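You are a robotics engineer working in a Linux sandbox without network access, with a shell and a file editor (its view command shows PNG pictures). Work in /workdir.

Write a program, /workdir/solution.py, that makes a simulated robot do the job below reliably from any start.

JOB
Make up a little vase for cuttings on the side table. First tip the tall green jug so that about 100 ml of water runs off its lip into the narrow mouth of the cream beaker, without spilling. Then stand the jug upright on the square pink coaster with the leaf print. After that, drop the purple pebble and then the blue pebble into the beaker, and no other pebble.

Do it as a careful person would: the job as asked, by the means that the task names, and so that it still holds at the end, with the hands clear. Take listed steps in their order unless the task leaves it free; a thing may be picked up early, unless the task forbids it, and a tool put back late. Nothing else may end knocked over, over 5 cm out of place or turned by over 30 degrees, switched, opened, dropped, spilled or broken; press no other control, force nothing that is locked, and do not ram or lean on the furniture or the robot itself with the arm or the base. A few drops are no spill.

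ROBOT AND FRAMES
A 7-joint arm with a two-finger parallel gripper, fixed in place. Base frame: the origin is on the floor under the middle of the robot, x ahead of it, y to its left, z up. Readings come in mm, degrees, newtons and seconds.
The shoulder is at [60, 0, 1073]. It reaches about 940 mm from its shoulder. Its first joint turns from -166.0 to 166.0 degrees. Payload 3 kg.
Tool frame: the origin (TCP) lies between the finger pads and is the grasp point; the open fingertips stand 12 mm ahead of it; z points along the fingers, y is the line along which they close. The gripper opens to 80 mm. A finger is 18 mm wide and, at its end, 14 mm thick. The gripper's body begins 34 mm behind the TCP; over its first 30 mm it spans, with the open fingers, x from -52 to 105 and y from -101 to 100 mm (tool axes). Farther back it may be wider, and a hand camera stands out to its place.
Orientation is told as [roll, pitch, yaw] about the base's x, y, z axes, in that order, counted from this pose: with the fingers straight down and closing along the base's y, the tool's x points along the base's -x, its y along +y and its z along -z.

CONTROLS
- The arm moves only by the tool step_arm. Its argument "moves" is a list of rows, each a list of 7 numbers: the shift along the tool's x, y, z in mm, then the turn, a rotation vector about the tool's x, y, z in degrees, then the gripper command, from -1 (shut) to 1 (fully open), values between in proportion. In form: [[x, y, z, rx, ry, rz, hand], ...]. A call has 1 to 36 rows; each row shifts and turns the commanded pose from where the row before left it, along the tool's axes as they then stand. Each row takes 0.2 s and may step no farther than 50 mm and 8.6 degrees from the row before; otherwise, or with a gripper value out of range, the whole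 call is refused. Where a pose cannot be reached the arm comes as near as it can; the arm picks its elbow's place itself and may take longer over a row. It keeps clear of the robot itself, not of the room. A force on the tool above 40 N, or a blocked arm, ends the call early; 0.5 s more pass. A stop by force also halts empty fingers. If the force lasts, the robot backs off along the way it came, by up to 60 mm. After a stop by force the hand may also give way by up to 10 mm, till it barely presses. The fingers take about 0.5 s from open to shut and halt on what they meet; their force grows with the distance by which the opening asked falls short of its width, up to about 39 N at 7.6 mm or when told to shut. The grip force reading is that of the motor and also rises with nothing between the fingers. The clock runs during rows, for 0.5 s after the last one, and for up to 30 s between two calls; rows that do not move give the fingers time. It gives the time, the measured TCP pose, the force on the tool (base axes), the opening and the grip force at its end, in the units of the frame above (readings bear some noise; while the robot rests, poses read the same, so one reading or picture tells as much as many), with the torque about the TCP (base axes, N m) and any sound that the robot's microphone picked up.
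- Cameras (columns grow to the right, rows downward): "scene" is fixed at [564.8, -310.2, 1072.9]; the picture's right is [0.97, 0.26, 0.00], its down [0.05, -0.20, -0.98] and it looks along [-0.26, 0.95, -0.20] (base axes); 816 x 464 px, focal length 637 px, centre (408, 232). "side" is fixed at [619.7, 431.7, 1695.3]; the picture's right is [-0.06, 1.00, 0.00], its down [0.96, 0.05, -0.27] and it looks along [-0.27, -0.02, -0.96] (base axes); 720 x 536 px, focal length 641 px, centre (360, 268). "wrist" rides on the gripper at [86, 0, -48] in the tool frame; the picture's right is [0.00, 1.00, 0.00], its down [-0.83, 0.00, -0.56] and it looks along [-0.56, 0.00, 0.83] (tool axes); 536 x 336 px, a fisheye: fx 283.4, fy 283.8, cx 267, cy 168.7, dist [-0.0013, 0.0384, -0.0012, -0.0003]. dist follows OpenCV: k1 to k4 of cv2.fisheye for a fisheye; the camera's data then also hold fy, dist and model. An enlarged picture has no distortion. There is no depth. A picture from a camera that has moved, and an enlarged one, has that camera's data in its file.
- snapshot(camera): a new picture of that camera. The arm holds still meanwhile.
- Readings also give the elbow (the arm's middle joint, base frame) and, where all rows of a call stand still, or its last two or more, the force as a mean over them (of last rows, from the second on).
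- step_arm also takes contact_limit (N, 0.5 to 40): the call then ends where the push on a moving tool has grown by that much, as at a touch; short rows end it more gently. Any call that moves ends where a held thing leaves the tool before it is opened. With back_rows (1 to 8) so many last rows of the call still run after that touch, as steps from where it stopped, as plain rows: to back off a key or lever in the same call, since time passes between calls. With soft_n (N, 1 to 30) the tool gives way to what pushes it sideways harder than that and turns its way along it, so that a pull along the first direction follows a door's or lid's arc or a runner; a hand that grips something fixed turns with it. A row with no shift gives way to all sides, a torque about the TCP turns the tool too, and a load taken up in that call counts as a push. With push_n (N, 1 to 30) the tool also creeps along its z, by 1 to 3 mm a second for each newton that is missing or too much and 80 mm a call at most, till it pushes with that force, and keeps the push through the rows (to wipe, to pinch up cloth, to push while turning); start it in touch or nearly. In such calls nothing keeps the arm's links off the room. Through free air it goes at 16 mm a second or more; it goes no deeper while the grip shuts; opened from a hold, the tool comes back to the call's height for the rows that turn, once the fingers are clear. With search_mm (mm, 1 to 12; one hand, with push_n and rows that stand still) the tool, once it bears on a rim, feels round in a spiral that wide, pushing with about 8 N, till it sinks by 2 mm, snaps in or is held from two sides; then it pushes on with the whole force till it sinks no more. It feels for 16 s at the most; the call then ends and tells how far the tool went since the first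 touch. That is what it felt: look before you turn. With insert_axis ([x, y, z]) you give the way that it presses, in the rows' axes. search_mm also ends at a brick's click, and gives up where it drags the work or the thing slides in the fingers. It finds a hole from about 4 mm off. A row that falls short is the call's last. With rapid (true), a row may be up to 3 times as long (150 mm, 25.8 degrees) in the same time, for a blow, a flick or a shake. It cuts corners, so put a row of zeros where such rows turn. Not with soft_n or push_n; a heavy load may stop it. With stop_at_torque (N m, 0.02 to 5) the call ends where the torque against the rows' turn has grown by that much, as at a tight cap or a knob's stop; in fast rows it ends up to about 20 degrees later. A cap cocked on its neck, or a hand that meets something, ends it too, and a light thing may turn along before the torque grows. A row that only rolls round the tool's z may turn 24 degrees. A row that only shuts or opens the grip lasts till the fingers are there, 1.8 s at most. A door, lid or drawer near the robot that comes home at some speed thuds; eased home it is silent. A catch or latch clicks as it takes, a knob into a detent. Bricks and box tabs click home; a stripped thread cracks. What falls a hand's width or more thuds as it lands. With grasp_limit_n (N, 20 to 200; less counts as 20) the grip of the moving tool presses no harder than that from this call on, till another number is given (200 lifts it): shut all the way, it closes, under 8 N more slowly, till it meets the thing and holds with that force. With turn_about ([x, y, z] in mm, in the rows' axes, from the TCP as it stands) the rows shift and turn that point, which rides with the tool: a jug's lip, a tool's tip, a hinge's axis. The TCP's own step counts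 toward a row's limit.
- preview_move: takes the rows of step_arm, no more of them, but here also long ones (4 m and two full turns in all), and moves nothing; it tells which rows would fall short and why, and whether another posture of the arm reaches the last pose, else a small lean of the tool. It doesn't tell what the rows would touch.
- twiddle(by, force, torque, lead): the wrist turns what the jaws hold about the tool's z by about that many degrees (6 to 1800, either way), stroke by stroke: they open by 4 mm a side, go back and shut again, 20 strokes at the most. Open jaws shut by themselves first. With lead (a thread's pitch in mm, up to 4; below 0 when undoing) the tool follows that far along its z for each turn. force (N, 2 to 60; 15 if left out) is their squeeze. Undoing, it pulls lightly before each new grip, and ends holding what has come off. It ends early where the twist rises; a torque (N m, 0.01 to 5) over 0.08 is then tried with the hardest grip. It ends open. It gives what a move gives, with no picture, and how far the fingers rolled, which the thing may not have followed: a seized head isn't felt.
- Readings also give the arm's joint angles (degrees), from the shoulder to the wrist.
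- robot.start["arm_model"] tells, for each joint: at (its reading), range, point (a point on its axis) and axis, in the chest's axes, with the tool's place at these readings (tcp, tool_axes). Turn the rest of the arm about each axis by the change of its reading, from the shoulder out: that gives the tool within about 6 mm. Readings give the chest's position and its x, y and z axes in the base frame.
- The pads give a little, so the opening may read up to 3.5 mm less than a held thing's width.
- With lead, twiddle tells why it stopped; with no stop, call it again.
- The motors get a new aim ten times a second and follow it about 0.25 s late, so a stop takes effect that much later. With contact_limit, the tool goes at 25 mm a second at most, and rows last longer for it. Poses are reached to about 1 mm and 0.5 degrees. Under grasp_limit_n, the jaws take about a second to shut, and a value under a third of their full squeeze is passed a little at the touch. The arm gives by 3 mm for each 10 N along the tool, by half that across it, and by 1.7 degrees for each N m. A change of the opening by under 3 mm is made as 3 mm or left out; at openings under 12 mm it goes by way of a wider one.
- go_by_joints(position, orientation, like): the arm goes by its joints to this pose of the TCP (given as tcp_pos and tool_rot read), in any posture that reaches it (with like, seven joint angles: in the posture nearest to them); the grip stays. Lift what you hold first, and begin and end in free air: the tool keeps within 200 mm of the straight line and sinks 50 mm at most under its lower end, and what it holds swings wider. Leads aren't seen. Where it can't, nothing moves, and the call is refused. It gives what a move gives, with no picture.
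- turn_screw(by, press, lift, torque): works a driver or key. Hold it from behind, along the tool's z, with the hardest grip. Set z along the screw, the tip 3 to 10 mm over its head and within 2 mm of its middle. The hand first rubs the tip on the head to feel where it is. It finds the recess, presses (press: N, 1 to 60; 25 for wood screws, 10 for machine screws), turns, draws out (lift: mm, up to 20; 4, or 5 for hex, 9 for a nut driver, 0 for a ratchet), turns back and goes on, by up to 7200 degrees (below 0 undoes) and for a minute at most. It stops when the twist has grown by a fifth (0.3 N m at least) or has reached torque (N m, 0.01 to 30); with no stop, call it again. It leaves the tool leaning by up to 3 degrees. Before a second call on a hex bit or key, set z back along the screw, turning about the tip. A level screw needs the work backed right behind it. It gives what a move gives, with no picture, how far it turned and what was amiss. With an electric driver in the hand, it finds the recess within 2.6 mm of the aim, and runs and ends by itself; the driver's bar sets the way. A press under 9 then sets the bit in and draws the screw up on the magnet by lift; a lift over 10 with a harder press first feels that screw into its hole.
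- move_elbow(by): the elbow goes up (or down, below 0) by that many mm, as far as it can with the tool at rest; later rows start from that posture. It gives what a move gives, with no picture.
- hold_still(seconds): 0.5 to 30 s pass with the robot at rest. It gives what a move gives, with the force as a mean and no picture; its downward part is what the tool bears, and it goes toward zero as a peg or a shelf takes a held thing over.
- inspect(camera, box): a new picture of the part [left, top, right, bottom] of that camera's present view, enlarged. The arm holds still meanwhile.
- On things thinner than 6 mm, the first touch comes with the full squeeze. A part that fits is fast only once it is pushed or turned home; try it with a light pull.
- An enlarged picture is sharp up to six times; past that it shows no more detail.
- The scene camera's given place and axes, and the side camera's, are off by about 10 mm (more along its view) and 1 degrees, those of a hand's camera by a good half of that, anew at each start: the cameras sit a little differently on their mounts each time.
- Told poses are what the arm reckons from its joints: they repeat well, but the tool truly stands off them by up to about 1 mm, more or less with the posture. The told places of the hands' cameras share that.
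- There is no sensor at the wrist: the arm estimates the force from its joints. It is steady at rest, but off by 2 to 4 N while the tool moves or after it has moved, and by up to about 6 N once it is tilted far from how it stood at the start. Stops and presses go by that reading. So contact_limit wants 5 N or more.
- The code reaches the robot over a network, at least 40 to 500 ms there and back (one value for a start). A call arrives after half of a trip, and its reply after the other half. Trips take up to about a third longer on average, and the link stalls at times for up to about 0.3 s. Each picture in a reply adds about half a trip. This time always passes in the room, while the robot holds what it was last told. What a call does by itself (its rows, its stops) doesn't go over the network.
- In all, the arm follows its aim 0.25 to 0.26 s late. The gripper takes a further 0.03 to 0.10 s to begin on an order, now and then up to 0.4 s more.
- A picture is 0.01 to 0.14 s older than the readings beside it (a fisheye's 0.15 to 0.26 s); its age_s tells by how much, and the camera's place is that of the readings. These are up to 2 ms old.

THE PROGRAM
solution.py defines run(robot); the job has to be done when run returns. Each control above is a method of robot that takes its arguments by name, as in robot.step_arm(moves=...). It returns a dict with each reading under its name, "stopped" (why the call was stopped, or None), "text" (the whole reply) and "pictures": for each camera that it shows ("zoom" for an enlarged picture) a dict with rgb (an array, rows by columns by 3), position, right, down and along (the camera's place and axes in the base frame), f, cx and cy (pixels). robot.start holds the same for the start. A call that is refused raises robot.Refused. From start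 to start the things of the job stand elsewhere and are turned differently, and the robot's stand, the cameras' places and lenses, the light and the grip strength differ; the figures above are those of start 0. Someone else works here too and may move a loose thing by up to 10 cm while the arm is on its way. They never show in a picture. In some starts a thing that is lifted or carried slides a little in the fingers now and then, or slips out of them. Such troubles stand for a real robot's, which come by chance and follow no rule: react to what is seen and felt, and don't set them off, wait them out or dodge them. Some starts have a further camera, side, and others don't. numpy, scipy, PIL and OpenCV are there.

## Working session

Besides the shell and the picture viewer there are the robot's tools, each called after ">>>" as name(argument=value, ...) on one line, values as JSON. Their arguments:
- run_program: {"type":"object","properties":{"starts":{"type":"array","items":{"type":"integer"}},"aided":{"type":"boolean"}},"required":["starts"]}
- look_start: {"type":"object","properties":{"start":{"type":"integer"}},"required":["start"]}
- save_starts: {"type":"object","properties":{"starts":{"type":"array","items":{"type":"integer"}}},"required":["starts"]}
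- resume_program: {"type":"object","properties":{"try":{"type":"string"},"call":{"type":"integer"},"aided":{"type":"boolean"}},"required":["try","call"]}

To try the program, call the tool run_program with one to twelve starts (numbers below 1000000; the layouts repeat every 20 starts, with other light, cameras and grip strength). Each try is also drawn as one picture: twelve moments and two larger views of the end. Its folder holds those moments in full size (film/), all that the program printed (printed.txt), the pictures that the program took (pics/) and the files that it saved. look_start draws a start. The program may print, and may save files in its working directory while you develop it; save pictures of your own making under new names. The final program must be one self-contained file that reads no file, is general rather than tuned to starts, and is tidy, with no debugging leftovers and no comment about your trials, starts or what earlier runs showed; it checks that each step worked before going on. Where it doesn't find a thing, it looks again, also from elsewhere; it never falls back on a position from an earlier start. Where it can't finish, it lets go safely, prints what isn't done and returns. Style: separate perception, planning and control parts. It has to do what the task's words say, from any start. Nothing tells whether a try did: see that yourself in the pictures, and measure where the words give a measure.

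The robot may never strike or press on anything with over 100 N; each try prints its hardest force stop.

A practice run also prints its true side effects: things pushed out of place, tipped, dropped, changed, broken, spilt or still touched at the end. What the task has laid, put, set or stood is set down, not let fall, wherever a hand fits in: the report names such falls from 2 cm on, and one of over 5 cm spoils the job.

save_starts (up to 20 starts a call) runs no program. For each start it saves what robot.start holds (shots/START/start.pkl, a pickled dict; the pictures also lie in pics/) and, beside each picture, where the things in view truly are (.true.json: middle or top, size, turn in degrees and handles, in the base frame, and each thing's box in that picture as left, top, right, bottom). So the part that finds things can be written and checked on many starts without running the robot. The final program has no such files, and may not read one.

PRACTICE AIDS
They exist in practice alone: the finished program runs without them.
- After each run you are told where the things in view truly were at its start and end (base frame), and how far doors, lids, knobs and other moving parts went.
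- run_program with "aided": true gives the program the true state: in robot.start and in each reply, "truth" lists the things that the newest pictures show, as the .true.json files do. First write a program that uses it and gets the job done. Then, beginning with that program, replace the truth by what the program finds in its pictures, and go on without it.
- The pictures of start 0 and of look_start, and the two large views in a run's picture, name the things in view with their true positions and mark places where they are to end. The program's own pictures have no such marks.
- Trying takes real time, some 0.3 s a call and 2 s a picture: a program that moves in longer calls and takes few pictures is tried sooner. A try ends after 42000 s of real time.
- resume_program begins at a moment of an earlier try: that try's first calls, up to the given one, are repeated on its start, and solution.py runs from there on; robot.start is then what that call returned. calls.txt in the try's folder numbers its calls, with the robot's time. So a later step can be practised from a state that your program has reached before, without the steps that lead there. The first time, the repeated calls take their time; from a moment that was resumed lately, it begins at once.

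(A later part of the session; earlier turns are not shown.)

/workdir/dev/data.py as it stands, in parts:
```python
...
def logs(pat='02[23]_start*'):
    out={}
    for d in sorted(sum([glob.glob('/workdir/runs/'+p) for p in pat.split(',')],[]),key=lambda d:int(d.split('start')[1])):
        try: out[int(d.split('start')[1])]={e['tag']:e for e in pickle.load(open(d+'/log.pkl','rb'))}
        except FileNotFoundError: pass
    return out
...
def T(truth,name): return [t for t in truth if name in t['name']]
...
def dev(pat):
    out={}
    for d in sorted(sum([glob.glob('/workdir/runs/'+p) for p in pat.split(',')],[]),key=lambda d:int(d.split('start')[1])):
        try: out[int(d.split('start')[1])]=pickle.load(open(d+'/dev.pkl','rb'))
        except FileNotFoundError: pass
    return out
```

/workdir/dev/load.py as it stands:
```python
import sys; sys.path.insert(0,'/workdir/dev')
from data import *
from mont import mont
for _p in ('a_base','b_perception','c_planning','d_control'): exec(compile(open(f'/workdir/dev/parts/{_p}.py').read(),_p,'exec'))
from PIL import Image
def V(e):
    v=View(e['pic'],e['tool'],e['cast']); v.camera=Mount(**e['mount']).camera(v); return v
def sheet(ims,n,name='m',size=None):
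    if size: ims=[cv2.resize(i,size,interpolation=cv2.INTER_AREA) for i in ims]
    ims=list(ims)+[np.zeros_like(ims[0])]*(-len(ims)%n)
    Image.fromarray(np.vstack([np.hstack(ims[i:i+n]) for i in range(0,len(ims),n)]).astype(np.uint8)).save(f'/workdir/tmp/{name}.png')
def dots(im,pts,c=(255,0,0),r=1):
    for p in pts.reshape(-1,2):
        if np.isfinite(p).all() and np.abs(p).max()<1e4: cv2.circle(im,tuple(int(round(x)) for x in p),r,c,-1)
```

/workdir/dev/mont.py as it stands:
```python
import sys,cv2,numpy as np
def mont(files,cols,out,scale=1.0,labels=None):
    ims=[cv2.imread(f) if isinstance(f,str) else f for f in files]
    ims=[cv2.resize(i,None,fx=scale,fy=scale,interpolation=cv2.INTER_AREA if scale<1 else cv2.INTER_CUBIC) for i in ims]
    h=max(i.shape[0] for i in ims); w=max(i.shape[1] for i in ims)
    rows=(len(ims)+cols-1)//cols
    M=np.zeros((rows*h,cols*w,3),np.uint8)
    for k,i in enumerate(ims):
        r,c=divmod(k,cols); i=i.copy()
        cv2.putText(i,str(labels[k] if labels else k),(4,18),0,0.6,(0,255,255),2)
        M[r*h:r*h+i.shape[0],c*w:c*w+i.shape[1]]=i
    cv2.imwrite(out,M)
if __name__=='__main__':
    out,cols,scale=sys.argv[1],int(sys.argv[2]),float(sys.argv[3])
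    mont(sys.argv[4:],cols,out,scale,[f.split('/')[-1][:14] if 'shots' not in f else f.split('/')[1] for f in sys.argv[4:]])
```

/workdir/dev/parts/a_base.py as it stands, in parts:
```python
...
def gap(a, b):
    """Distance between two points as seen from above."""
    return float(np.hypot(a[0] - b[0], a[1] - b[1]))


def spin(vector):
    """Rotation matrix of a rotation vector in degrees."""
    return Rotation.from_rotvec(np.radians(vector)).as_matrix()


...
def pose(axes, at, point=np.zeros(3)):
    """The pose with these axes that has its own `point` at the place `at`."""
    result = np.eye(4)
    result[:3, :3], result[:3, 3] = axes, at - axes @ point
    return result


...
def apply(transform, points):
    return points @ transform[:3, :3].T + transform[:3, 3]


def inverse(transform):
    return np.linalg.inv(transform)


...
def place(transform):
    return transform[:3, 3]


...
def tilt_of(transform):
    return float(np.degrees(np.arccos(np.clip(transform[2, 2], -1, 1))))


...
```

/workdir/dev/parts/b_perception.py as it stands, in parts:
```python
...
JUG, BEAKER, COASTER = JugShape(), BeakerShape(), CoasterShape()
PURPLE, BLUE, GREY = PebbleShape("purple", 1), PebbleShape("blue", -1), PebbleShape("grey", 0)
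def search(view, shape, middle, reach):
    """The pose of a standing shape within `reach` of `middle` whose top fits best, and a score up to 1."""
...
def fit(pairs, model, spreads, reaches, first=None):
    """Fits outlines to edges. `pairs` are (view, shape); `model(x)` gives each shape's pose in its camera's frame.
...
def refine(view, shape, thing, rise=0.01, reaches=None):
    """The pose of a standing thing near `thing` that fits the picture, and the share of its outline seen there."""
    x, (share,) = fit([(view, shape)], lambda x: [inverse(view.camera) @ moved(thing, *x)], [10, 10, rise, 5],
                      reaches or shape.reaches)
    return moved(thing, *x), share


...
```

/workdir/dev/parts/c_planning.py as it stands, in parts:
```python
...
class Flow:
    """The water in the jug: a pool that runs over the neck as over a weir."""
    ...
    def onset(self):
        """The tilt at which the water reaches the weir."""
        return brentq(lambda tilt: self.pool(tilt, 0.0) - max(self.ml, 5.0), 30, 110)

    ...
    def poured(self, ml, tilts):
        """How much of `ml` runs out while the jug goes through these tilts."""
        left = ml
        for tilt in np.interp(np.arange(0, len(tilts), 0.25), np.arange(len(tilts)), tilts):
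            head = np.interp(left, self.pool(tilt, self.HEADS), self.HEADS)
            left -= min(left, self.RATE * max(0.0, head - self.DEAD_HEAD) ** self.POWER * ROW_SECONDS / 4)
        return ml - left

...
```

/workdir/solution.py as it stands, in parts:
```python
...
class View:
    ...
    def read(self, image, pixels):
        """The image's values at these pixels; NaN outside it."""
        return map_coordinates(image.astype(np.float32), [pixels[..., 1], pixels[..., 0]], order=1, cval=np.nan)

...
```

>>> run_program(starts=[2,22,42,62,82,102,122,142,162,182,202,222], aided=true)

```text
start 2: the program ran to its end; ended at 47 s after 23 calls; force stops 0; side effects: enamel jug tipped; spilled 177 ml or g; my beaker was pushed out of place; enamel jug was dropped, not set down; something was spilt; picture: runs/029_start2/film.png
truly, at the start (base frame, mm): enamel jug middle [546.0, 364.0, 805.0], turned 135.0 degrees; stoneware beaker middle [451.0, 487.0, 732.0], turned 99.0 degrees; printed coaster middle [657.0, 520.0, 692.0], turned -28.0 degrees; polished pebble middle [386.0, 407.0, 699.0], turned -89.0 degrees; polished pebble middle [352.0, 460.0, 699.0], turned -138.0 degrees
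truly, at the end (base frame, mm): enamel jug middle [476.0, 450.0, 781.0], turned 88.0 degrees; stoneware beaker middle [497.0, 531.0, 732.0], turned 160.0 degrees; printed coaster middle [657.0, 520.0, 692.0], turned -28.0 degrees; polished pebble middle [421.0, 402.0, 699.0], turned -84.0 degrees; polished pebble middle [363.0, 484.0, 699.0], turned -115.0 degrees; polished pebble middle [494.0, 623.0, 699.0], turned -135.0 degrees; side table middle [522.0, 467.0, 347.0], turned -135.0 degrees
V 8 (25, 29, -2.5, 0, -2)
F 17.6 g o11.9 t0 1,-1,0 | 35 o11.9 t36 1,0,0 | 74 o12.2 t72 -2,2,2 | 84 o13.3 t80 -5,2,2 | 93 o14.3 t86 -9,5,4 | w5 o14.6 t85 -10,5,5 | w10 o16.0 t80 -15,10,10 | TROUBLE stopped in row 4: the held thing left the tool; the commande

start 22: the program ran to its end; ended at 37 s after 15 calls; force stops 0; side effects: enamel jug tipped; spilled 138 ml or g; enamel jug was dropped, not set down; something was spilt; picture: runs/029_start22/film.png
truly, at the start (base frame, mm): enamel jug middle [546.0, 364.0, 805.0], turned 135.0 degrees; stoneware beaker middle [451.0, 486.0, 732.0], turned 99.0 degrees; printed coaster middle [657.0, 520.0, 692.0], turned -28.0 degrees; polished pebble middle [386.0, 407.0, 699.0], turned -89.0 degrees; polished pebble middle [352.0, 460.0, 699.0], turned -138.0 degrees
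truly, at the end (base frame, mm): enamel jug middle [218.0, 221.0, 448.0], turned 137.0 degrees; stoneware beaker middle [451.0, 487.0, 732.0], turned 99.0 degrees; printed coaster middle [657.0, 520.0, 692.0], turned -28.0 degrees; polished pebble middle [386.0, 407.0, 699.0], turned -89.0 degrees; polished pebble middle [352.0, 460.0, 699.0], turned -138.0 degrees; polished pebble middle [494.0, 623.0, 699.0], turned -135.0 degrees; side table middle [523.0, 467.0, 347.0], turned -135.0 degrees
V 5 (36, 27, -2.5, 0, 0)
F 16.2 g o11.8 t0 1,0,0 | 35 o11.8 t36 0,0,5 | 74 o12.6 t70 -3,3,12 | TROUBLE stopped in row 13: the held thing left the tool; the command

start 42: the program ran to its end; ended at 62 s after 32 calls; force stops 0; side effects: enamel jug is still touched; picture: runs/029_start42/film.png
truly, at the start (base frame, mm): enamel jug middle [546.0, 364.0, 805.0], turned 135.0 degrees; stoneware beaker middle [451.0, 487.0, 732.0], turned 99.0 degrees; printed coaster middle [657.0, 520.0, 692.0], turned -28.0 degrees; polished pebble middle [386.0, 407.0, 699.0], turned -89.0 degrees; polished pebble middle [352.0, 460.0, 699.0], turned -138.0 degrees
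truly, at the end (base frame, mm): enamel jug middle [549.0, 365.0, 926.0], turned 133.0 degrees; stoneware beaker middle [451.0, 487.0, 732.0], turned 99.0 degrees; printed coaster middle [657.0, 520.0, 692.0], turned -28.0 degrees; polished pebble middle [386.0, 407.0, 699.0], turned -89.0 degrees; polished pebble middle [352.0, 460.0, 699.0], turned -138.0 degrees; polished pebble middle [494.0, 623.0, 699.0], turned -135.0 degrees; side table middle [522.0, 467.0, 347.0], turned -135.0 degrees
V 7 (36, 26, 0, 0, 0)
F 19.1 g o12.0 t0 0,0,0 | 35 o12.0 t36 1,-1,-1 | 74 o12.2 t74 0,1,0 | 84 o12.2 t83 0,0,0 | 93 o12.2 t92 -1,1,1 | w5 o12.2 t92 -1,1,0 | w10 o12.7 t91 0,1,4 | w20 o13.3 t88 -5,3,6 | 70 o12.2 t69 -1,1,4 | 25 o12.0 t26 1,-1,1 | 12 o12.2 t14 1,0,-1 | 3 o12.9 t6 3,-1,-4 |

start 62: the program ran to its end; ended at 45 s after 25 calls; force stops 0; side effects: enamel jug tipped; spilled 173 ml or g; enamel jug was dropped, not set down; something was spilt; picture: runs/029_start62/film.png
truly, at the start (base frame, mm): enamel jug middle [546.0, 364.0, 805.0], turned 135.0 degrees; stoneware beaker middle [451.0, 486.0, 732.0], turned 99.0 degrees; printed coaster middle [657.0, 520.0, 692.0], turned -28.0 degrees; polished pebble middle [386.0, 407.0, 699.0], turned -89.0 degrees; polished pebble middle [352.0, 460.0, 699.0], turned -138.0 degrees
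truly, at the end (base frame, mm): enamel jug middle [436.0, 351.0, 768.0], turned 84.0 degrees; stoneware beaker middle [455.0, 489.0, 732.0], turned 101.0 degrees; printed coaster middle [657.0, 520.0, 692.0], turned -28.0 degrees; polished pebble middle [373.0, 437.0, 699.0], turned -88.0 degrees; polished pebble middle [381.0, 486.0, 699.0], turned -169.0 degrees; polished pebble middle [494.0, 623.0, 699.0], turned -135.0 degrees; side table middle [523.0, 467.0, 347.0], turned -135.0 degrees
V 9 (15, 30, -2.5, 0, -5)
F 19.0 g o11.9 t0 2,0,-1 | 35 o11.9 t36 1,-1,0 | 74 o12.6 t71 -3,2,1 | 84 o13.3 t78 -7,3,1 | 93 o14.0 t85 -9,5,2 | w5 o14.3 t85 -10,5,3 | w10 o14.3 t84 -11,7,4 | w20 o13.6 t70 -31,37,42 | TROUBLE stopped in row 2: the held thing left the tool; the commande

start 82: the program ran to its end; ended at 41 s after 19 calls; force stops 0; side effects: enamel jug tipped; spilled 265 ml or g; something was spilt; picture: runs/029_start82/film.png
truly, at the start (base frame, mm): enamel jug middle [546.0, 364.0, 805.0], turned 135.0 degrees; stoneware beaker middle [451.0, 487.0, 732.0], turned 99.0 degrees; printed coaster middle [657.0, 520.0, 692.0], turned -28.0 degrees; polished pebble middle [386.0, 407.0, 699.0], turned -89.0 degrees; polished pebble middle [352.0, 460.0, 699.0], turned -138.0 degrees
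truly, at the end (base frame, mm): enamel jug middle [394.0, 384.0, 836.0], turned 164.0 degrees; stoneware beaker middle [458.0, 502.0, 732.0], turned 101.0 degrees; printed coaster middle [657.0, 520.0, 692.0], turned -28.0 degrees; polished pebble middle [385.0, 416.0, 699.0], turned -90.0 degrees; polished pebble middle [352.0, 460.0, 699.0], turned -138.0 degrees; polished pebble middle [494.0, 623.0, 699.0], turned -135.0 degrees; side table middle [522.0, 467.0, 347.0], turned -135.0 degrees
V 2 (45, 25, -2.5, 12, 0)
F 18.5 g o11.9 t0 1,0,1 | 35 o11.9 t36 1,-1,0 | 74 o12.2 t73 -6,1,-5 | 84 o14.0 t74 -17,7,6 | 93 o15.1 t80 -20,10,9 | TROUBLE stopped in row 4: the held thing left the tool; the commande

start 102: the program ran to its end; ended at 60 s after 32 calls; force stops 0; side effects: enamel jug is still touched; picture: runs/029_start102/film.png
truly, at the start (base frame, mm): enamel jug middle [546.0, 364.0, 805.0], turned 135.0 degrees; stoneware beaker middle [451.0, 487.0, 732.0], turned 99.0 degrees; printed coaster middle [657.0, 520.0, 692.0], turned -28.0 degrees; polished pebble middle [386.0, 407.0, 699.0], turned -89.0 degrees; polished pebble middle [352.0, 460.0, 699.0], turned -138.0 degrees
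truly, at the end (base frame, mm): enamel jug middle [539.0, 361.0, 918.0], turned 140.0 degrees; stoneware beaker middle [451.0, 487.0, 732.0], turned 99.0 degrees; printed coaster middle [657.0, 520.0, 692.0], turned -28.0 degrees; polished pebble middle [386.0, 407.0, 699.0], turned -89.0 degrees; polished pebble middle [352.0, 460.0, 699.0], turned -138.0 degrees; polished pebble middle [494.0, 623.0, 699.0], turned -135.0 degrees; side table middle [522.0, 467.0, 347.0], turned -135.0 degrees
V 10 (0, 30.5, -2.5, 0, -9)
F 18.6 g o11.6 t0 2,0,0 | 35 o11.6 t35 3,0,-1 | 74 o12.2 t73 0,2,-2 | 84 o13.2 t78 -5,4,-3 | 93 o13.8 t86 -7,5,-2 | w5 o13.8 t86 -8,5,-3 | w10 o14.3 t85 -9,6,-4 | w20 o14.6 t83 -11,6,-3 | 70 o13.5 t64 -7,5,-1 | 25 o11.9 t26 3,0,-3 | 12 o12.4 t16 7,-1,-4 | 3 o13.8 t12 17,-4,3 |

start 122: the program ran to its end; ended at 61 s after 32 calls; force stops 0; side effects: enamel jug is still touched; picture: runs/029_start122/film.png
truly, at the start (base frame, mm): enamel jug middle [546.0, 364.0, 805.0], turned 135.0 degrees; stoneware beaker middle [451.0, 487.0, 732.0], turned 99.0 degrees; printed coaster middle [657.0, 520.0, 692.0], turned -28.0 degrees; polished pebble middle [386.0, 407.0, 699.0], turned -89.0 degrees; polished pebble middle [352.0, 460.0, 699.0], turned -138.0 degrees
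truly, at the end (base frame, mm): enamel jug middle [550.0, 362.0, 927.0], turned 129.0 degrees; stoneware beaker middle [451.0, 487.0, 732.0], turned 99.0 degrees; printed coaster middle [657.0, 520.0, 692.0], turned -28.0 degrees; polished pebble middle [386.0, 407.0, 699.0], turned -89.0 degrees; polished pebble middle [352.0, 460.0, 699.0], turned -138.0 degrees; polished pebble middle [494.0, 623.0, 699.0], turned -135.0 degrees; side table middle [522.0, 467.0, 347.0], turned -135.0 degrees
V 4 (45, 23, 1, 12, 0)
F 17.7 g o12.1 t0 1,0,0 | 35 o11.8 t36 1,-1,-1 | 74 o12.1 t73 -4,0,-4 | 84 o12.4 t83 -5,0,-4 | 93 o12.4 t91 -6,1,-5 | w5 o12.4 t91 -7,0,-5 | w10 o12.4 t91 -6,1,-5 | w20 o12.7 t91 -6,1,-4 | 70 o12.4 t68 -6,1,-4 | 25 o11.8 t26 -3,0,-5 | 12 o12.1 t13 -1,0,-5 | 3 o12.7 t6 1,-1,-7 |

start 142: the program ran to its end; ended at 75 s after 32 calls; force stops 0; side effects: enamel jug is still touched; picture: runs/029_start142/film.png
truly, at the start (base frame, mm): enamel jug middle [546.0, 364.0, 805.0], turned 135.0 degrees; stoneware beaker middle [451.0, 487.0, 732.0], turned 99.0 degrees; printed coaster middle [657.0, 520.0, 692.0], turned -28.0 degrees; polished pebble middle [386.0, 407.0, 699.0], turned -89.0 degrees; polished pebble middle [352.0, 460.0, 699.0], turned -138.0 degrees
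truly, at the end (base frame, mm): enamel jug middle [551.0, 366.0, 927.0], turned 128.0 degrees; stoneware beaker middle [451.0, 487.0, 732.0], turned 99.0 degrees; printed coaster middle [657.0, 520.0, 692.0], turned -28.0 degrees; polished pebble middle [386.0, 407.0, 699.0], turned -89.0 degrees; polished pebble middle [352.0, 460.0, 699.0], turned -138.0 degrees; polished pebble middle [494.0, 623.0, 699.0], turned -135.0 degrees; side table middle [522.0, 467.0, 347.0], turned -135.0 degrees
V 11 (55, 19, -2.5, 12, 0)
F 21.4 g o11.9 t0 1,0,1 | 35 o11.9 t36 1,-1,-1 | 74 o12.1 t73 -6,1,-3 | 84 o12.5 t82 -11,1,-1 | 93 o12.7 t90 -12,2,0 | w5 o13.0 t89 -11,3,2 | w10 o13.5 t88 -12,3,4 | w20 o15.4 t82 -14,6,14 | 70 o13.3 t66 -14,3,3 | 25 o11.9 t26 -3,-1,2 | 12 o12.2 t15 -2,-1,2 | 3 o13.1 t9 1,-2,-3 |

start 162: the program ran to its end; ended at 68 s after 32 calls; force stops 0; side effects: enamel jug is still touched; picture: runs/029_start162/film.png
truly, at the start (base frame, mm): enamel jug middle [546.0, 364.0, 805.0], turned 135.0 degrees; stoneware beaker middle [451.0, 487.0, 732.0], turned 99.0 degrees; printed coaster middle [657.0, 520.0, 692.0], turned -28.0 degrees; polished pebble middle [386.0, 407.0, 699.0], turned -89.0 degrees; polished pebble middle [352.0, 460.0, 699.0], turned -138.0 degrees
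truly, at the end (base frame, mm): enamel jug middle [552.0, 362.0, 925.0], turned 124.0 degrees; stoneware beaker middle [451.0, 487.0, 732.0], turned 99.0 degrees; printed coaster middle [657.0, 520.0, 692.0], turned -28.0 degrees; polished pebble middle [386.0, 407.0, 699.0], turned -89.0 degrees; polished pebble middle [352.0, 460.0, 699.0], turned -138.0 degrees; polished pebble middle [494.0, 623.0, 699.0], turned -135.0 degrees; side table middle [522.0, 467.0, 347.0], turned -135.0 degrees
V 6 (36, 27, -2.5, 10, 0)
F 19.5 g o11.9 t0 1,0,0 | 35 o11.9 t36 1,0,0 | 74 o12.2 t73 -5,2,-6 | 84 o12.2 t82 -7,2,-7 | 93 o12.2 t91 -7,1,-8 | w5 o12.2 t91 -7,1,-8 | w10 o12.9 t90 -9,2,-8 | w20 o14.3 t86 -13,5,2 | 70 o12.2 t69 -8,2,-3 | 25 o11.9 t26 -3,0,1 | 12 o12.2 t15 -1,-2,-2 | 3 o12.9 t9 1,-3,-7 |

start 182: the program ran to its end; ended at 56 s after 32 calls; force stops 0; side effects: enamel jug is still touched; picture: runs/029_start182/film.png
truly, at the start (base frame, mm): enamel jug middle [546.0, 364.0, 805.0], turned 135.0 degrees; stoneware beaker middle [451.0, 487.0, 732.0], turned 99.0 degrees; printed coaster middle [657.0, 520.0, 692.0], turned -28.0 degrees; polished pebble middle [386.0, 407.0, 699.0], turned -89.0 degrees; polished pebble middle [352.0, 460.0, 699.0], turned -138.0 degrees
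truly, at the end (base frame, mm): enamel jug middle [546.0, 365.0, 925.0], turned 135.0 degrees; stoneware beaker middle [451.0, 487.0, 732.0], turned 99.0 degrees; printed coaster middle [657.0, 520.0, 692.0], turned -28.0 degrees; polished pebble middle [386.0, 407.0, 699.0], turned -89.0 degrees; polished pebble middle [352.0, 460.0, 699.0], turned -138.0 degrees; polished pebble middle [494.0, 623.0, 699.0], turned -135.0 degrees; side table middle [522.0, 467.0, 347.0], turned -135.0 degrees
V 3 (45, 22, 1, 0, 0)
F 18.4 g o12.0 t0 0,0,-1 | 35 o12.0 t36 0,-1,0 | 74 o12.6 t72 -2,0,2 | 84 o12.7 t82 -1,1,3 | 93 o13.2 t90 -3,2,5 | w5 o13.2 t89 -3,2,4 | w10 o13.6 t88 -2,3,9 | w20 o14.6 t85 -3,4,13 | 70 o13.4 t66 -1,2,8 | 25 o12.0 t26 4,0,3 | 12 o12.3 t14 3,-1,0 | 3 o13.2 t8 6,-3,-5 |

start 202: the program ran to its end; ended at 29 s after 12 calls; force stops 0; side effects: enamel jug tipped; spilled 155 ml or g; enamel jug was dropped, not set down; something was spilt; picture: runs/029_start202/film.png
truly, at the start (base frame, mm): enamel jug middle [546.0, 364.0, 805.0], turned 135.0 degrees; stoneware beaker middle [451.0, 487.0, 732.0], turned 99.0 degrees; printed coaster middle [657.0, 520.0, 692.0], turned -28.0 degrees; polished pebble middle [386.0, 407.0, 699.0], turned -89.0 degrees; polished pebble middle [352.0, 460.0, 699.0], turned -138.0 degrees
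truly, at the end (base frame, mm): enamel jug middle [416.0, 397.0, 822.0], turned 133.0 degrees; stoneware beaker middle [454.0, 490.0, 732.0], turned 100.0 degrees; printed coaster middle [657.0, 520.0, 692.0], turned -28.0 degrees; polished pebble middle [386.0, 407.0, 699.0], turned -89.0 degrees; polished pebble middle [352.0, 460.0, 699.0], turned -138.0 degrees; polished pebble middle [494.0, 623.0, 699.0], turned -135.0 degrees; side table middle [522.0, 467.0, 347.0], turned -135.0 degrees
V 1 (45, 25, -2.5, 0, 0)
F 18.7 g o12.0 t0 1,0,0 | 35 o12.0 t37 2,-1,6 | TROUBLE stopped in row 28: the held thing left the tool; the command

start 222: the program ran to its end; ended at 62 s after 32 calls; force stops 0; side effects: enamel jug is still touched; picture: runs/029_start222/film.png
truly, at the start (base frame, mm): enamel jug middle [546.0, 364.0, 805.0], turned 135.0 degrees; stoneware beaker middle [451.0, 486.0, 732.0], turned 99.0 degrees; printed coaster middle [657.0, 520.0, 692.0], turned -28.0 degrees; polished pebble middle [386.0, 407.0, 699.0], turned -89.0 degrees; polished pebble middle [352.0, 460.0, 699.0], turned -138.0 degrees
truly, at the end (base frame, mm): enamel jug middle [551.0, 367.0, 927.0], turned 134.0 degrees; stoneware beaker middle [451.0, 486.0, 732.0], turned 99.0 degrees; printed coaster middle [657.0, 520.0, 692.0], turned -28.0 degrees; polished pebble middle [386.0, 407.0, 699.0], turned -89.0 degrees; polished pebble middle [352.0, 460.0, 699.0], turned -138.0 degrees; polished pebble middle [494.0, 623.0, 699.0], turned -135.0 degrees; side table middle [523.0, 467.0, 347.0], turned -135.0 degrees
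V 0 (45, 22, -2.5, 0, 0)
F 18.1 g o12.0 t0 0,-1,-1 | 35 o12.0 t36 -1,0,-1 | 74 o12.4 t73 -1,0,1 | 84 o12.4 t83 -2,1,1 | 93 o12.4 t91 -3,1,2 | w5 o12.6 t91 -2,1,2 | w10 o12.8 t91 -1,2,5 | w20 o12.8 t90 -3,1,5 | 70 o12.0 t69 -1,1,2 | 25 o12.0 t26 1,-1,2 | 12 o12.0 t13 0,-2,-2 | 3 o12.4 t5 1,-1,-3 |
```

```bash
cd /workdir
python3 - <<'EOF'
s=open('/workdir/dev/exp2.py').read()
import re
s=re.sub(r'VARIANTS=.*',"VARIANTS=[(45,22,-2.5,0,0),(45,19,-2.5,0,0),(45,19,-2.5,8,0),(45,22,-1,8,0),(45,20.5,0.5,8,0),(45,23,1,8,0),(45,17,-1,8,0),(38,25,0,8,0),(38,23,0,8,0),(38,23,-1.5,0,0),(38,20,-1,8,0),(45,24.5,1,12,0)]",s)
open('/workdir/dev/exp2.py','w').write(s)
EOF
cat dev/parts/{a_base,b_perception,c_planning,d_control}.py dev/exp2.py > solution.py; rm -rf tmp/slot*
```

```text
(no output)
```

>>> run_program(starts=[82,82,82,82,82,82,82,82,82,82,82,82], aided=true)

```text
start 82: the program ran to its end; ended at 45 s after 23 calls; force stops 0; side effects: enamel jug tipped; spilled 136 ml or g; enamel jug was dropped, not set down; something was spilt; picture: runs/030_start82/film.png
truly, at the start (base frame, mm): enamel jug middle [546.0, 364.0, 805.0], turned 135.0 degrees; stoneware beaker middle [451.0, 487.0, 732.0], turned 99.0 degrees; printed coaster middle [657.0, 520.0, 692.0], turned -28.0 degrees; polished pebble middle [386.0, 407.0, 699.0], turned -89.0 degrees; polished pebble middle [352.0, 460.0, 699.0], turned -138.0 degrees
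truly, at the end (base frame, mm): enamel jug middle [441.0, 312.0, 773.0], turned 94.0 degrees; stoneware beaker middle [454.0, 489.0, 732.0], turned 101.0 degrees; printed coaster middle [657.0, 520.0, 692.0], turned -28.0 degrees; polished pebble middle [386.0, 413.0, 699.0], turned -96.0 degrees; polished pebble middle [352.0, 460.0, 699.0], turned -138.0 degrees; polished pebble middle [494.0, 623.0, 699.0], turned -135.0 degrees; side table middle [522.0, 467.0, 347.0], turned -135.0 degrees
V 0 (45, 22, -2.5, 0, 0)
F 18.7 g o11.9 t0 0,0,0 | 35 o11.9 t36 -1,0,3 | 74 o12.2 t73 -2,0,5 | 84 o12.6 t82 -2,1,7 | 93 o12.6 t91 -2,1,8 | w5 o13.0 t90 -1,2,10 | w10 o13.7 t88 -5,3,11 | TROUBLE stopped in row 4: the held thing left the tool; the commande
```

```bash
cd /workdir && cat > tmp/b.py <<'EOF'
exec(open('/workdir/dev/load.py').read())
for s,(L,N) in dev('025*,026*').items():
    out=[];c0=None
    for e in L:
        t=T(e['truth'] or [],'jug')
        if 'check_hold' in e['tag'] and t:
            c=apply(inverse(e['tool']),np.array(t[0]['centre'])); c0=c if c0 is None else c0
            out.append('%d,%d,%d'%tuple(np.round(c-c0)))
    pe=[]
    for e in L:
        if e['tag'].endswith('release_pebble'):
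            ps=[apply(inverse(e['tool']),np.array(t['centre'])) for t in T(e['truth'],'pebble')]
            ps=[p for p in ps if np.linalg.norm(p)<30]
            if ps: pe.append('%d,%d'%tuple(np.round(ps[0][[0,2]])))
    print(s,round(max(e['force'] for e in L)),' '.join(out),'| peb',' '.join(pe[:6]))
print()
for s,d in logs('021*,02[23]*').items():
    out=[];c0=None
    for k,e in d.items():
        t=T(e.get('truth') or [],'jug')
        if t and 'tool' in e and 8<e.get('opening',12)<19 and k[0] in 'GHIJKLP':
            c=apply(inverse(e['tool']),np.array(t[0]['centre'])); 
            if abs(c[1]+87)>15: continue
            c0=c if c0 is None else c0
            out.append(k+':%d,%d,%d'%tuple(np.round(c-c0)))
    print(s,' '.join(out))
EOF
python3 tmp/b.py
```

```text
0 40 0,0,0 4,0,-3 3,-1,-3 3,0,-4 3,0,-3 2,-1,-3 2,0,-4 3,-1,-5 | peb 0,5 0,5 0,5 0,5 0,5 0,5
1 41 0,0,0 0,0,0 0,0,0 1,1,10 0,1,9 -2,1,12 1,0,11 2,0,10 | peb 0,4 0,5 0,5 0,6
2 39 0,0,0 -1,0,0 0,0,0 -1,0,-1 -1,0,0 -1,1,0 1,0,-1 1,0,-1 | peb -3,9 -2,9 -4,8 -4,8
3 42 0,0,0 0,1,0 1,1,0 0,1,0 0,1,0 0,1,0 1,1,-1 1,0,0 | peb 0,4 0,4 1,7 1,7
4 42 0,0,0 0,0,0 0,0,-1 0,0,0 0,0,0 -1,-1,0 0,-1,-1 1,0,-1 | peb -5,10 -6,9 0,5 1,6
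5 33 0,0,0 0,1,1 1,0,1 0,0,1 0,1,1 0,1,1 -1,0,6 2,-1,6 | peb -2,5 -1,5 -2,5 -2,5 -1,5 -2,5
6 27 0,0,0 0,0,0 6,0,2 4,0,4 4,1,3 4,1,3 4,0,3 5,-1,1 | peb 0,5 -1,5 1,6 0,6
7 24 0,0,0 0,1,0 0,0,-1 -1,1,1 -3,2,0 -3,1,1 -2,0,-2 -1,0,-4 | peb -1,6 0,6 -1,6 -1,6
8 43 0,0,0 0,0,0 -1,0,-1 -1,0,1 -1,0,0 -2,0,1 -3,0,3 -2,-1,2 | peb -1,5 -1,5 -1,6 -1,5 -1,5 -1,5
9 41 0,0,0 0,1,0 1,0,-1 0,1,0 0,0,0 0,1,-1 1,1,0 1,0,-1 | peb 0,5 0,5 2,6 2,5
10 40 0,0,0 0,1,0 0,0,-1 -1,0,-1 -1,0,-1 -1,0,-2 0,0,-1 4,0,-5 | peb -1,4 -2,4 1,7 2,7
11 45 0,0,0 0,1,-1 0,0,-1 0,0,0 0,1,0 0,1,1 1,0,0 1,0,-1 | peb 2,4 2,5 1,4 1,5 1,4 1,5
12 22 0,0,0 -1,0,1 -1,-1,0 -3,0,2 -7,2,15 | peb 

0 G1:0,0,0 L0:0,0,0 L1:4,-1,-4 K:4,0,-3 KC:0,0,-7
3 G1:0,0,0 L0:0,1,0 L1:1,0,0 K:-1,1,0 KC:0,0,1
4 G1:0,0,0 L0:0,0,0 L1:-1,0,-3 K:0,0,-2 KC:-1,-1,0
5 G1:0,0,0 L0:0,0,0 L1:0,0,-1 K:-1,1,1 KC:-2,0,5
6 G1:0,0,0 L0:1,1,0 L1:0,0,-1 K:0,0,2 KC:-3,1,4
7 G1:0,0,0 L0:0,1,1 L1:0,0,0 K:-1,0,2 KC:-1,1,1
8 G1:0,0,0 L0:-1,1,0 L1:0,0,-1 K:1,0,0 KC:0,1,9
10 G1:0,0,0 L0:-1,0,0 L1:5,0,-6 K:4,0,-7 KC:2,0,-7
11 G1:0,0,0 L0:0,0,0 L1:0,0,-1 K:-1,1,-1 KC:0,1,-1
13 G1:0,0,0 L0:0,0,1 L1:0,0,-1 K:0,0,2 KC:-3,1,0
15 G1:0,0,0 L0:0,0,1 L1:0,-1,0 K:-2,0,2 KC:-2,0,2
16 G1:0,0,0 L0:-1,1,0 L1:0,0,0 K:-1,1,0 KC:-1,0,0
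18 G1:0,0,0 L0:0,0,0 L1:1,-1,-1 K:0,-1,3 KC:-1,-1,3
```

```bash
cd /workdir
cat > tmp/b.py <<'EOF'
exec(open('/workdir/dev/load.py').read())
D=dev('025*,026*'); ims=[]
def free(view,held):
    sl=lambda x: pose(spin(x[:3]),x[3:])@held
    tool=inverse(view.camera)@view.tool
    x,(sh,)=fit([(view,JUG)],lambda x:[tool@sl(x)],[3,3,3,5,0.3,5],(24,14,8,4,2,2,2)); return x,sh,sl(x)
for s,a,b in ((1,2,3),(0,0,1),(5,5,6),(10,6,7),(6,1,2),(12,3,4)):
    es=[e for e in D[s][0] if 'check_hold' in e['tag']]; h0=es[0]['held']
    for i in (a,b):
        e=es[i]; x,sh,h=free(V(e),h0); t=T(e['truth'],'jug')[0]; J=e['tool']@h
        print(s,i,'rot',x[:3],'shift',x[3:],'%.2f'%sh,'tilt %.1f/%d'%(tilt_of(J),t.get('tilt',0)),'centre err',apply(h,np.array([26.5,0,115]))-apply(inverse(e['tool']),np.array(t['centre'])),e['opening'])
        ims.append(cv2.resize(e['pic']['rgb'][216:336,160:350],None,fx=2,fy=2,interpolation=cv2.INTER_CUBIC))
sheet(ims,4)
EOF
python3 tmp/b.py
```

```text
1 2 rot [ 0.6 -0.2  0.4] shift [-0.3 -0.1  0.1] 0.84 tilt 30.2/30 centre err [-0.7  0.7 -1.2] 11.9
1 3 rot [-2.6 -1.9  2.2] shift [-0.4 -0.2  6.6] 0.72 tilt 73.0/73 centre err [ 0.5 -0.1 -0.5] 11.9
0 0 rot [0.6 0.1 0.4] shift [-0.8  0.   0.8] 0.89 tilt 0.4/0 centre err [-0.9  0.4  0.6] 12.0
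0 1 rot [ 0.1 -0.   0.2] shift [ 2.5  0.  -2.6] 0.87 tilt 13.1/13 centre err [-1.5  0.2  0.6] 12.0
5 5 rot [ 0.1 -0.1 -0.2] shift [-0.   0.  -0.2] 0.84 tilt 74.4/74 centre err [-0.  -1.1 -0.9] 11.9
5 6 rot [0.5 0.8 1. ] shift [-2.9 -0.   5.6] 0.72 tilt 27.5/27 centre err [-0.4 -0.6 -0.8] 11.9
10 6 rot [ 1.1 -0.   0.8] shift [-0.4 -0.   0.2] 0.85 tilt 26.2/26 centre err [ 0.2 -0.2 -1.1] 11.9
10 7 rot [1.  0.  1.1] shift [ 2.7  0.  -2.6] 0.85 tilt 6.5/6 centre err [-0.2 -0.1  0.5] 11.9
6 1 rot [ 0.7 -0.1  0.4] shift [-0.9 -0.   0.6] 0.81 tilt 14.2/14 centre err [0.1 0.1 0.2] 12.0
6 2 rot [-0.   0.9  2.6] shift [2.  0.  1.9] 0.75 tilt 31.3/31 centre err [0.7 0.3 0.3] 12.0
12 3 rot [-0.2 -0.2  0.9] shift [-0.5 -0.   1.1] 0.80 tilt 72.8/72 centre err [ 1.4  1.1 -0.2] 12.2
12 4 rot [-5.5 -1.9  0.6] shift [-1.8 -0.   2.7] 0.82 tilt 70.2/69 centre err [ 2.1  1.1 -4.1] 13.3
```

View /workdir/tmp/m.png

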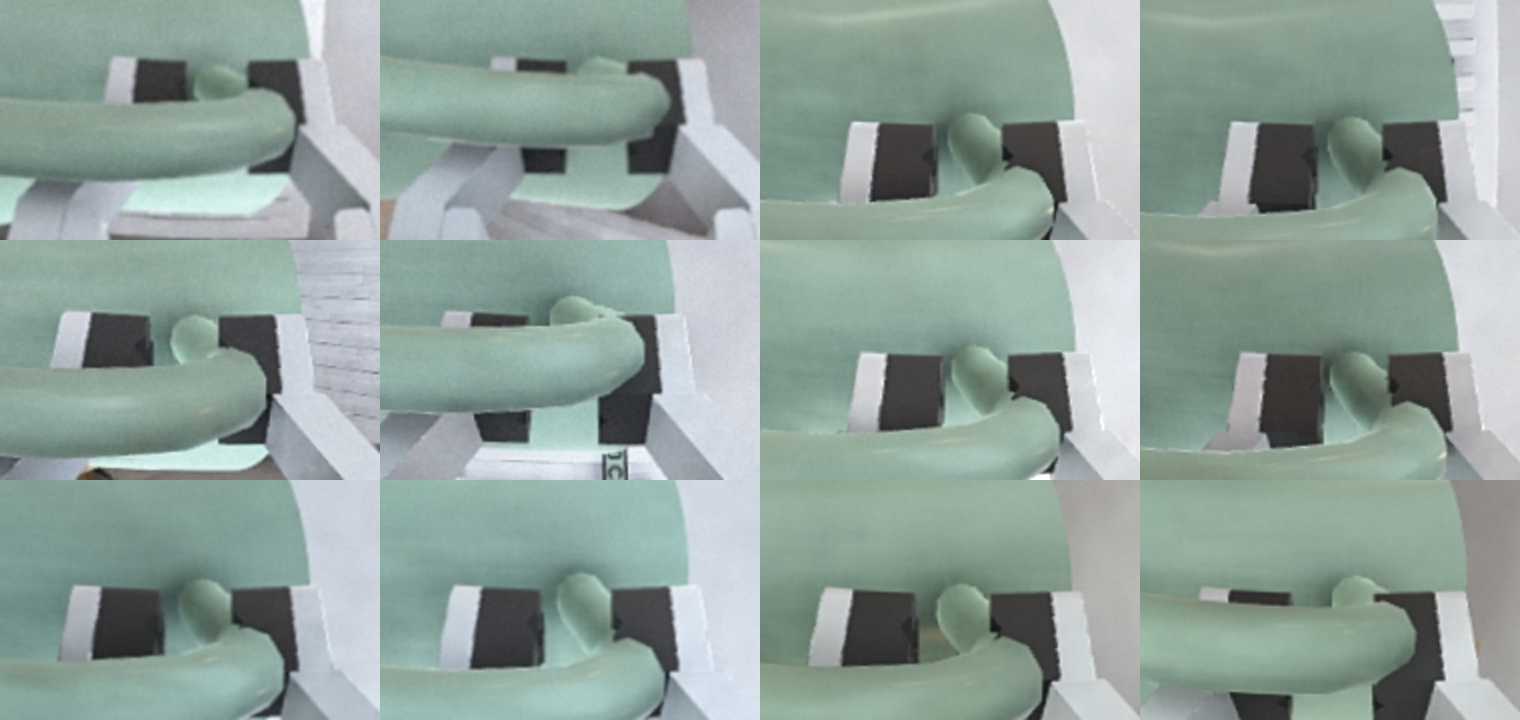

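```bash
cd /workdir
cat > tmp/b.py <<'EOF'
exec(open('/workdir/dev/load.py').read())
D=dev('024*,025*,026*')
def free(view,held,sp):
    sl=lambda x: pose(spin(x[:3]),x[3:])@held
    tool=inverse(view.camera)@view.tool
    x,(sh,)=fit([(view,JUG)],lambda x:[tool@sl(x)],sp,(24,14,8,4,2,2,2)); return sl(x),sh
for sp in ([3,3,3,5,0.3,5],[1,1,1,3,0.1,3],[0.5,0.5,0.5,2,0.1,2]):
  for diff in (0,1):
    E=[];S=[];Y=[]
    for s,(L,N) in D.items():
        if s==12: continue
        es=[e for e in L if 'check_hold' in e['tag']]; h0=es[0]['held']; g=[e for e in L if 'jug_in_place' in e['tag']][-1]
        seen=h0
        for _ in range(2): seen,_=free(V(g),seen,sp)
        C=h0@inverse(seen) if diff else np.eye(4); ys=[]
        for e in es:
            seen,sh=free(V(e),seen,sp); h=C@seen; t=T(e['truth'],'jug')[0]; J=e['tool']@h
            ys.append(place(inverse(h))[1]-place(inverse(h0))[1])
            if tilt_of(J)>60: E.append([tilt_of(J)-t.get('tilt',0),*(apply(h,np.array([26.5,0,115]))-apply(inverse(e['tool']),np.array(t['centre'])))])
            S.append(sh)
        Y.append((s,np.round(ys,1)))
    E=np.array(E); print(sp,diff,'mean',np.round(E.mean(0),2).tolist(),'sd',np.round(E.std(0),2).tolist(),'min share',round(min(S),2))
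    if sp[0]==1 and diff: 
        for y in Y: print('   ',*y)
f=Flow(228)
for R in (0.6,1,1.5): 
    Flow.RATE=R; print(R,f.onset(),f.poured(228,np.r_[np.linspace(80,91,14),np.full(17,91),np.linspace(91,78,8)]))
EOF
python3 tmp/b.py
```

```text
[3, 3, 3, 5, 0.3, 5] 0 mean [0.13, -0.23, 0.2, 0.21] sd [0.36, 1.2, 0.44, 1.81] min share 0.62
[3, 3, 3, 5, 0.3, 5] 1 mean [0.12, -0.44, 0.23, 0.52] sd [0.36, 1.4, 0.44, 2.06] min share 0.62
[1, 1, 1, 3, 0.1, 3] 0 mean [0.2, -0.12, 0.22, -0.02] sd [0.39, 1.05, 0.42, 1.7] min share 0.62
[1, 1, 1, 3, 0.1, 3] 1 mean [0.17, -0.33, 0.24, 0.32] sd [0.41, 1.25, 0.4, 2.0] min share 0.62
    0 [ 0.2  0.1 -0.1  0.1 -0.2 -0.3 -0.6 -0.7]
    1 [-0.2 -0.3 -0.5  3.6  2.8  2.1  2.8  3.6]
    2 [ 0.1 -0.4 -0.3 -0.4 -0.1 -0.4 -0.1  0. ]
    3 [-0.8 -0.9 -0.9 -1.  -0.8 -0.9 -0.5 -1. ]
    4 [ 0.2  0.3  0.7  0.6  0.2  1.1  0.3 -0. ]
    5 [ 0.2 -0.1  0.1 -0.1 -0.3 -0.2  2.6  2.9]
    6 [ 0.2 -0.2  4.4  4.2  3.6  3.7  3.5  3.8]
    7 [ 0.  -0.  -0.1 -0.3 -1.1 -1.1 -1.7 -1.9]
    8 [ 0.   0.1  0.1 -0.4 -0.2 -0.  -1.2 -1.4]
    9 [-0.1 -0.4 -0.1 -0.2 -0.1 -0.3 -0.4 -0.3]
    10 [ 0.2 -0.  -0.  -0.3 -0.2 -0.2 -0.1  0.3]
    11 [-0.1 -0.1  0.3  0.2  0.1  0.2 -0.1  0.1]
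[0.5, 0.5, 0.5, 2, 0.1, 2] 0 mean [0.25, 0.09, 0.19, -0.29] sd [0.39, 0.87, 0.41, 1.44] min share 0.6
[0.5, 0.5, 0.5, 2, 0.1, 2] 1 mean [0.23, -0.1, 0.21, 0.04] sd [0.42, 1.07, 0.4, 1.77] min share 0.6
0.6 85.21851167252487 83.65831330466386
1 85.21851167252487 96.90449846561262
1.5 85.21851167252487 105.0510248721262
```

```bash
cd /workdir && cat > tmp/b.py <<'EOF'
exec(open('/workdir/dev/load.py').read())
D=dev('026*'); ims=[]
for s,(L,N) in D.items():
    out=[]
    for e in L:
        if e['tag'].endswith('release_pebble') and place(e['tool'])[2]<800:
            v=V(e); b=e['things']['cream beaker']; th,sc=search(v,BEAKER,place(b),30); out.append('%.2f/%.0f'%(sc,gap(place(th),place(e['tool']))))
            if s==8 and len(ims)<2: ims.append(e['pic']['rgb'])
    o2=[]
    for e in L:
        if e['tag'].endswith('take_pebble') and place(e['tool'])[2]<760:
            v=V(e)
            for sh in (PURPLE,BLUE):
                if sh.name in e['things'] and gap(place(e['things'][sh.name]),place(e['tool']))<30:
                    seen,share=refine(v,sh,e['things'][sh.name],reaches=(10,6,4)); o2.append('%.2f/%.1f'%(share,gap(place(seen),place(e['things'][sh.name]))))
                    if s==6 and len(o2)==1: ims.append(e['pic']['rgb'])
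    print(s,out,o2)
ims.append([e for e in D[4][0] if e['tag']=='drop_pebble'][1]['pic']['rgb'])
sheet(ims,2)
EOF
python3 tmp/b.py
```

```text
1 ['0.55/4', '0.70/4'] ['0.78/2.0', '0.62/0.7']
2 ['0.65/2', '0.64/3'] ['0.91/3.5', '0.94/3.6']
3 ['0.60/4', '0.72/3'] ['0.78/0.7', '0.53/2.3']
4 ['0.70/2', '0.57/3'] ['0.75/4.1', '0.81/1.3']
6 ['0.61/2', '0.56/2'] ['0.00/0.0', '0.78/0.4', '0.62/3.2']
7 ['0.66/3', '0.61/3'] ['0.75/0.6', '0.78/1.7']
8 ['0.56/34', '0.55/32', '0.55/35', '0.54/32', '0.63/2', '0.59/3'] ['0.72/1.6', '0.72/0.9', '0.78/1.0']
9 ['0.56/3', '0.62/3'] ['0.75/3.2', '0.78/1.0']
10 ['0.49/2', '0.60/2'] ['0.78/3.5', '1.00/0.8']
12 [] []
```

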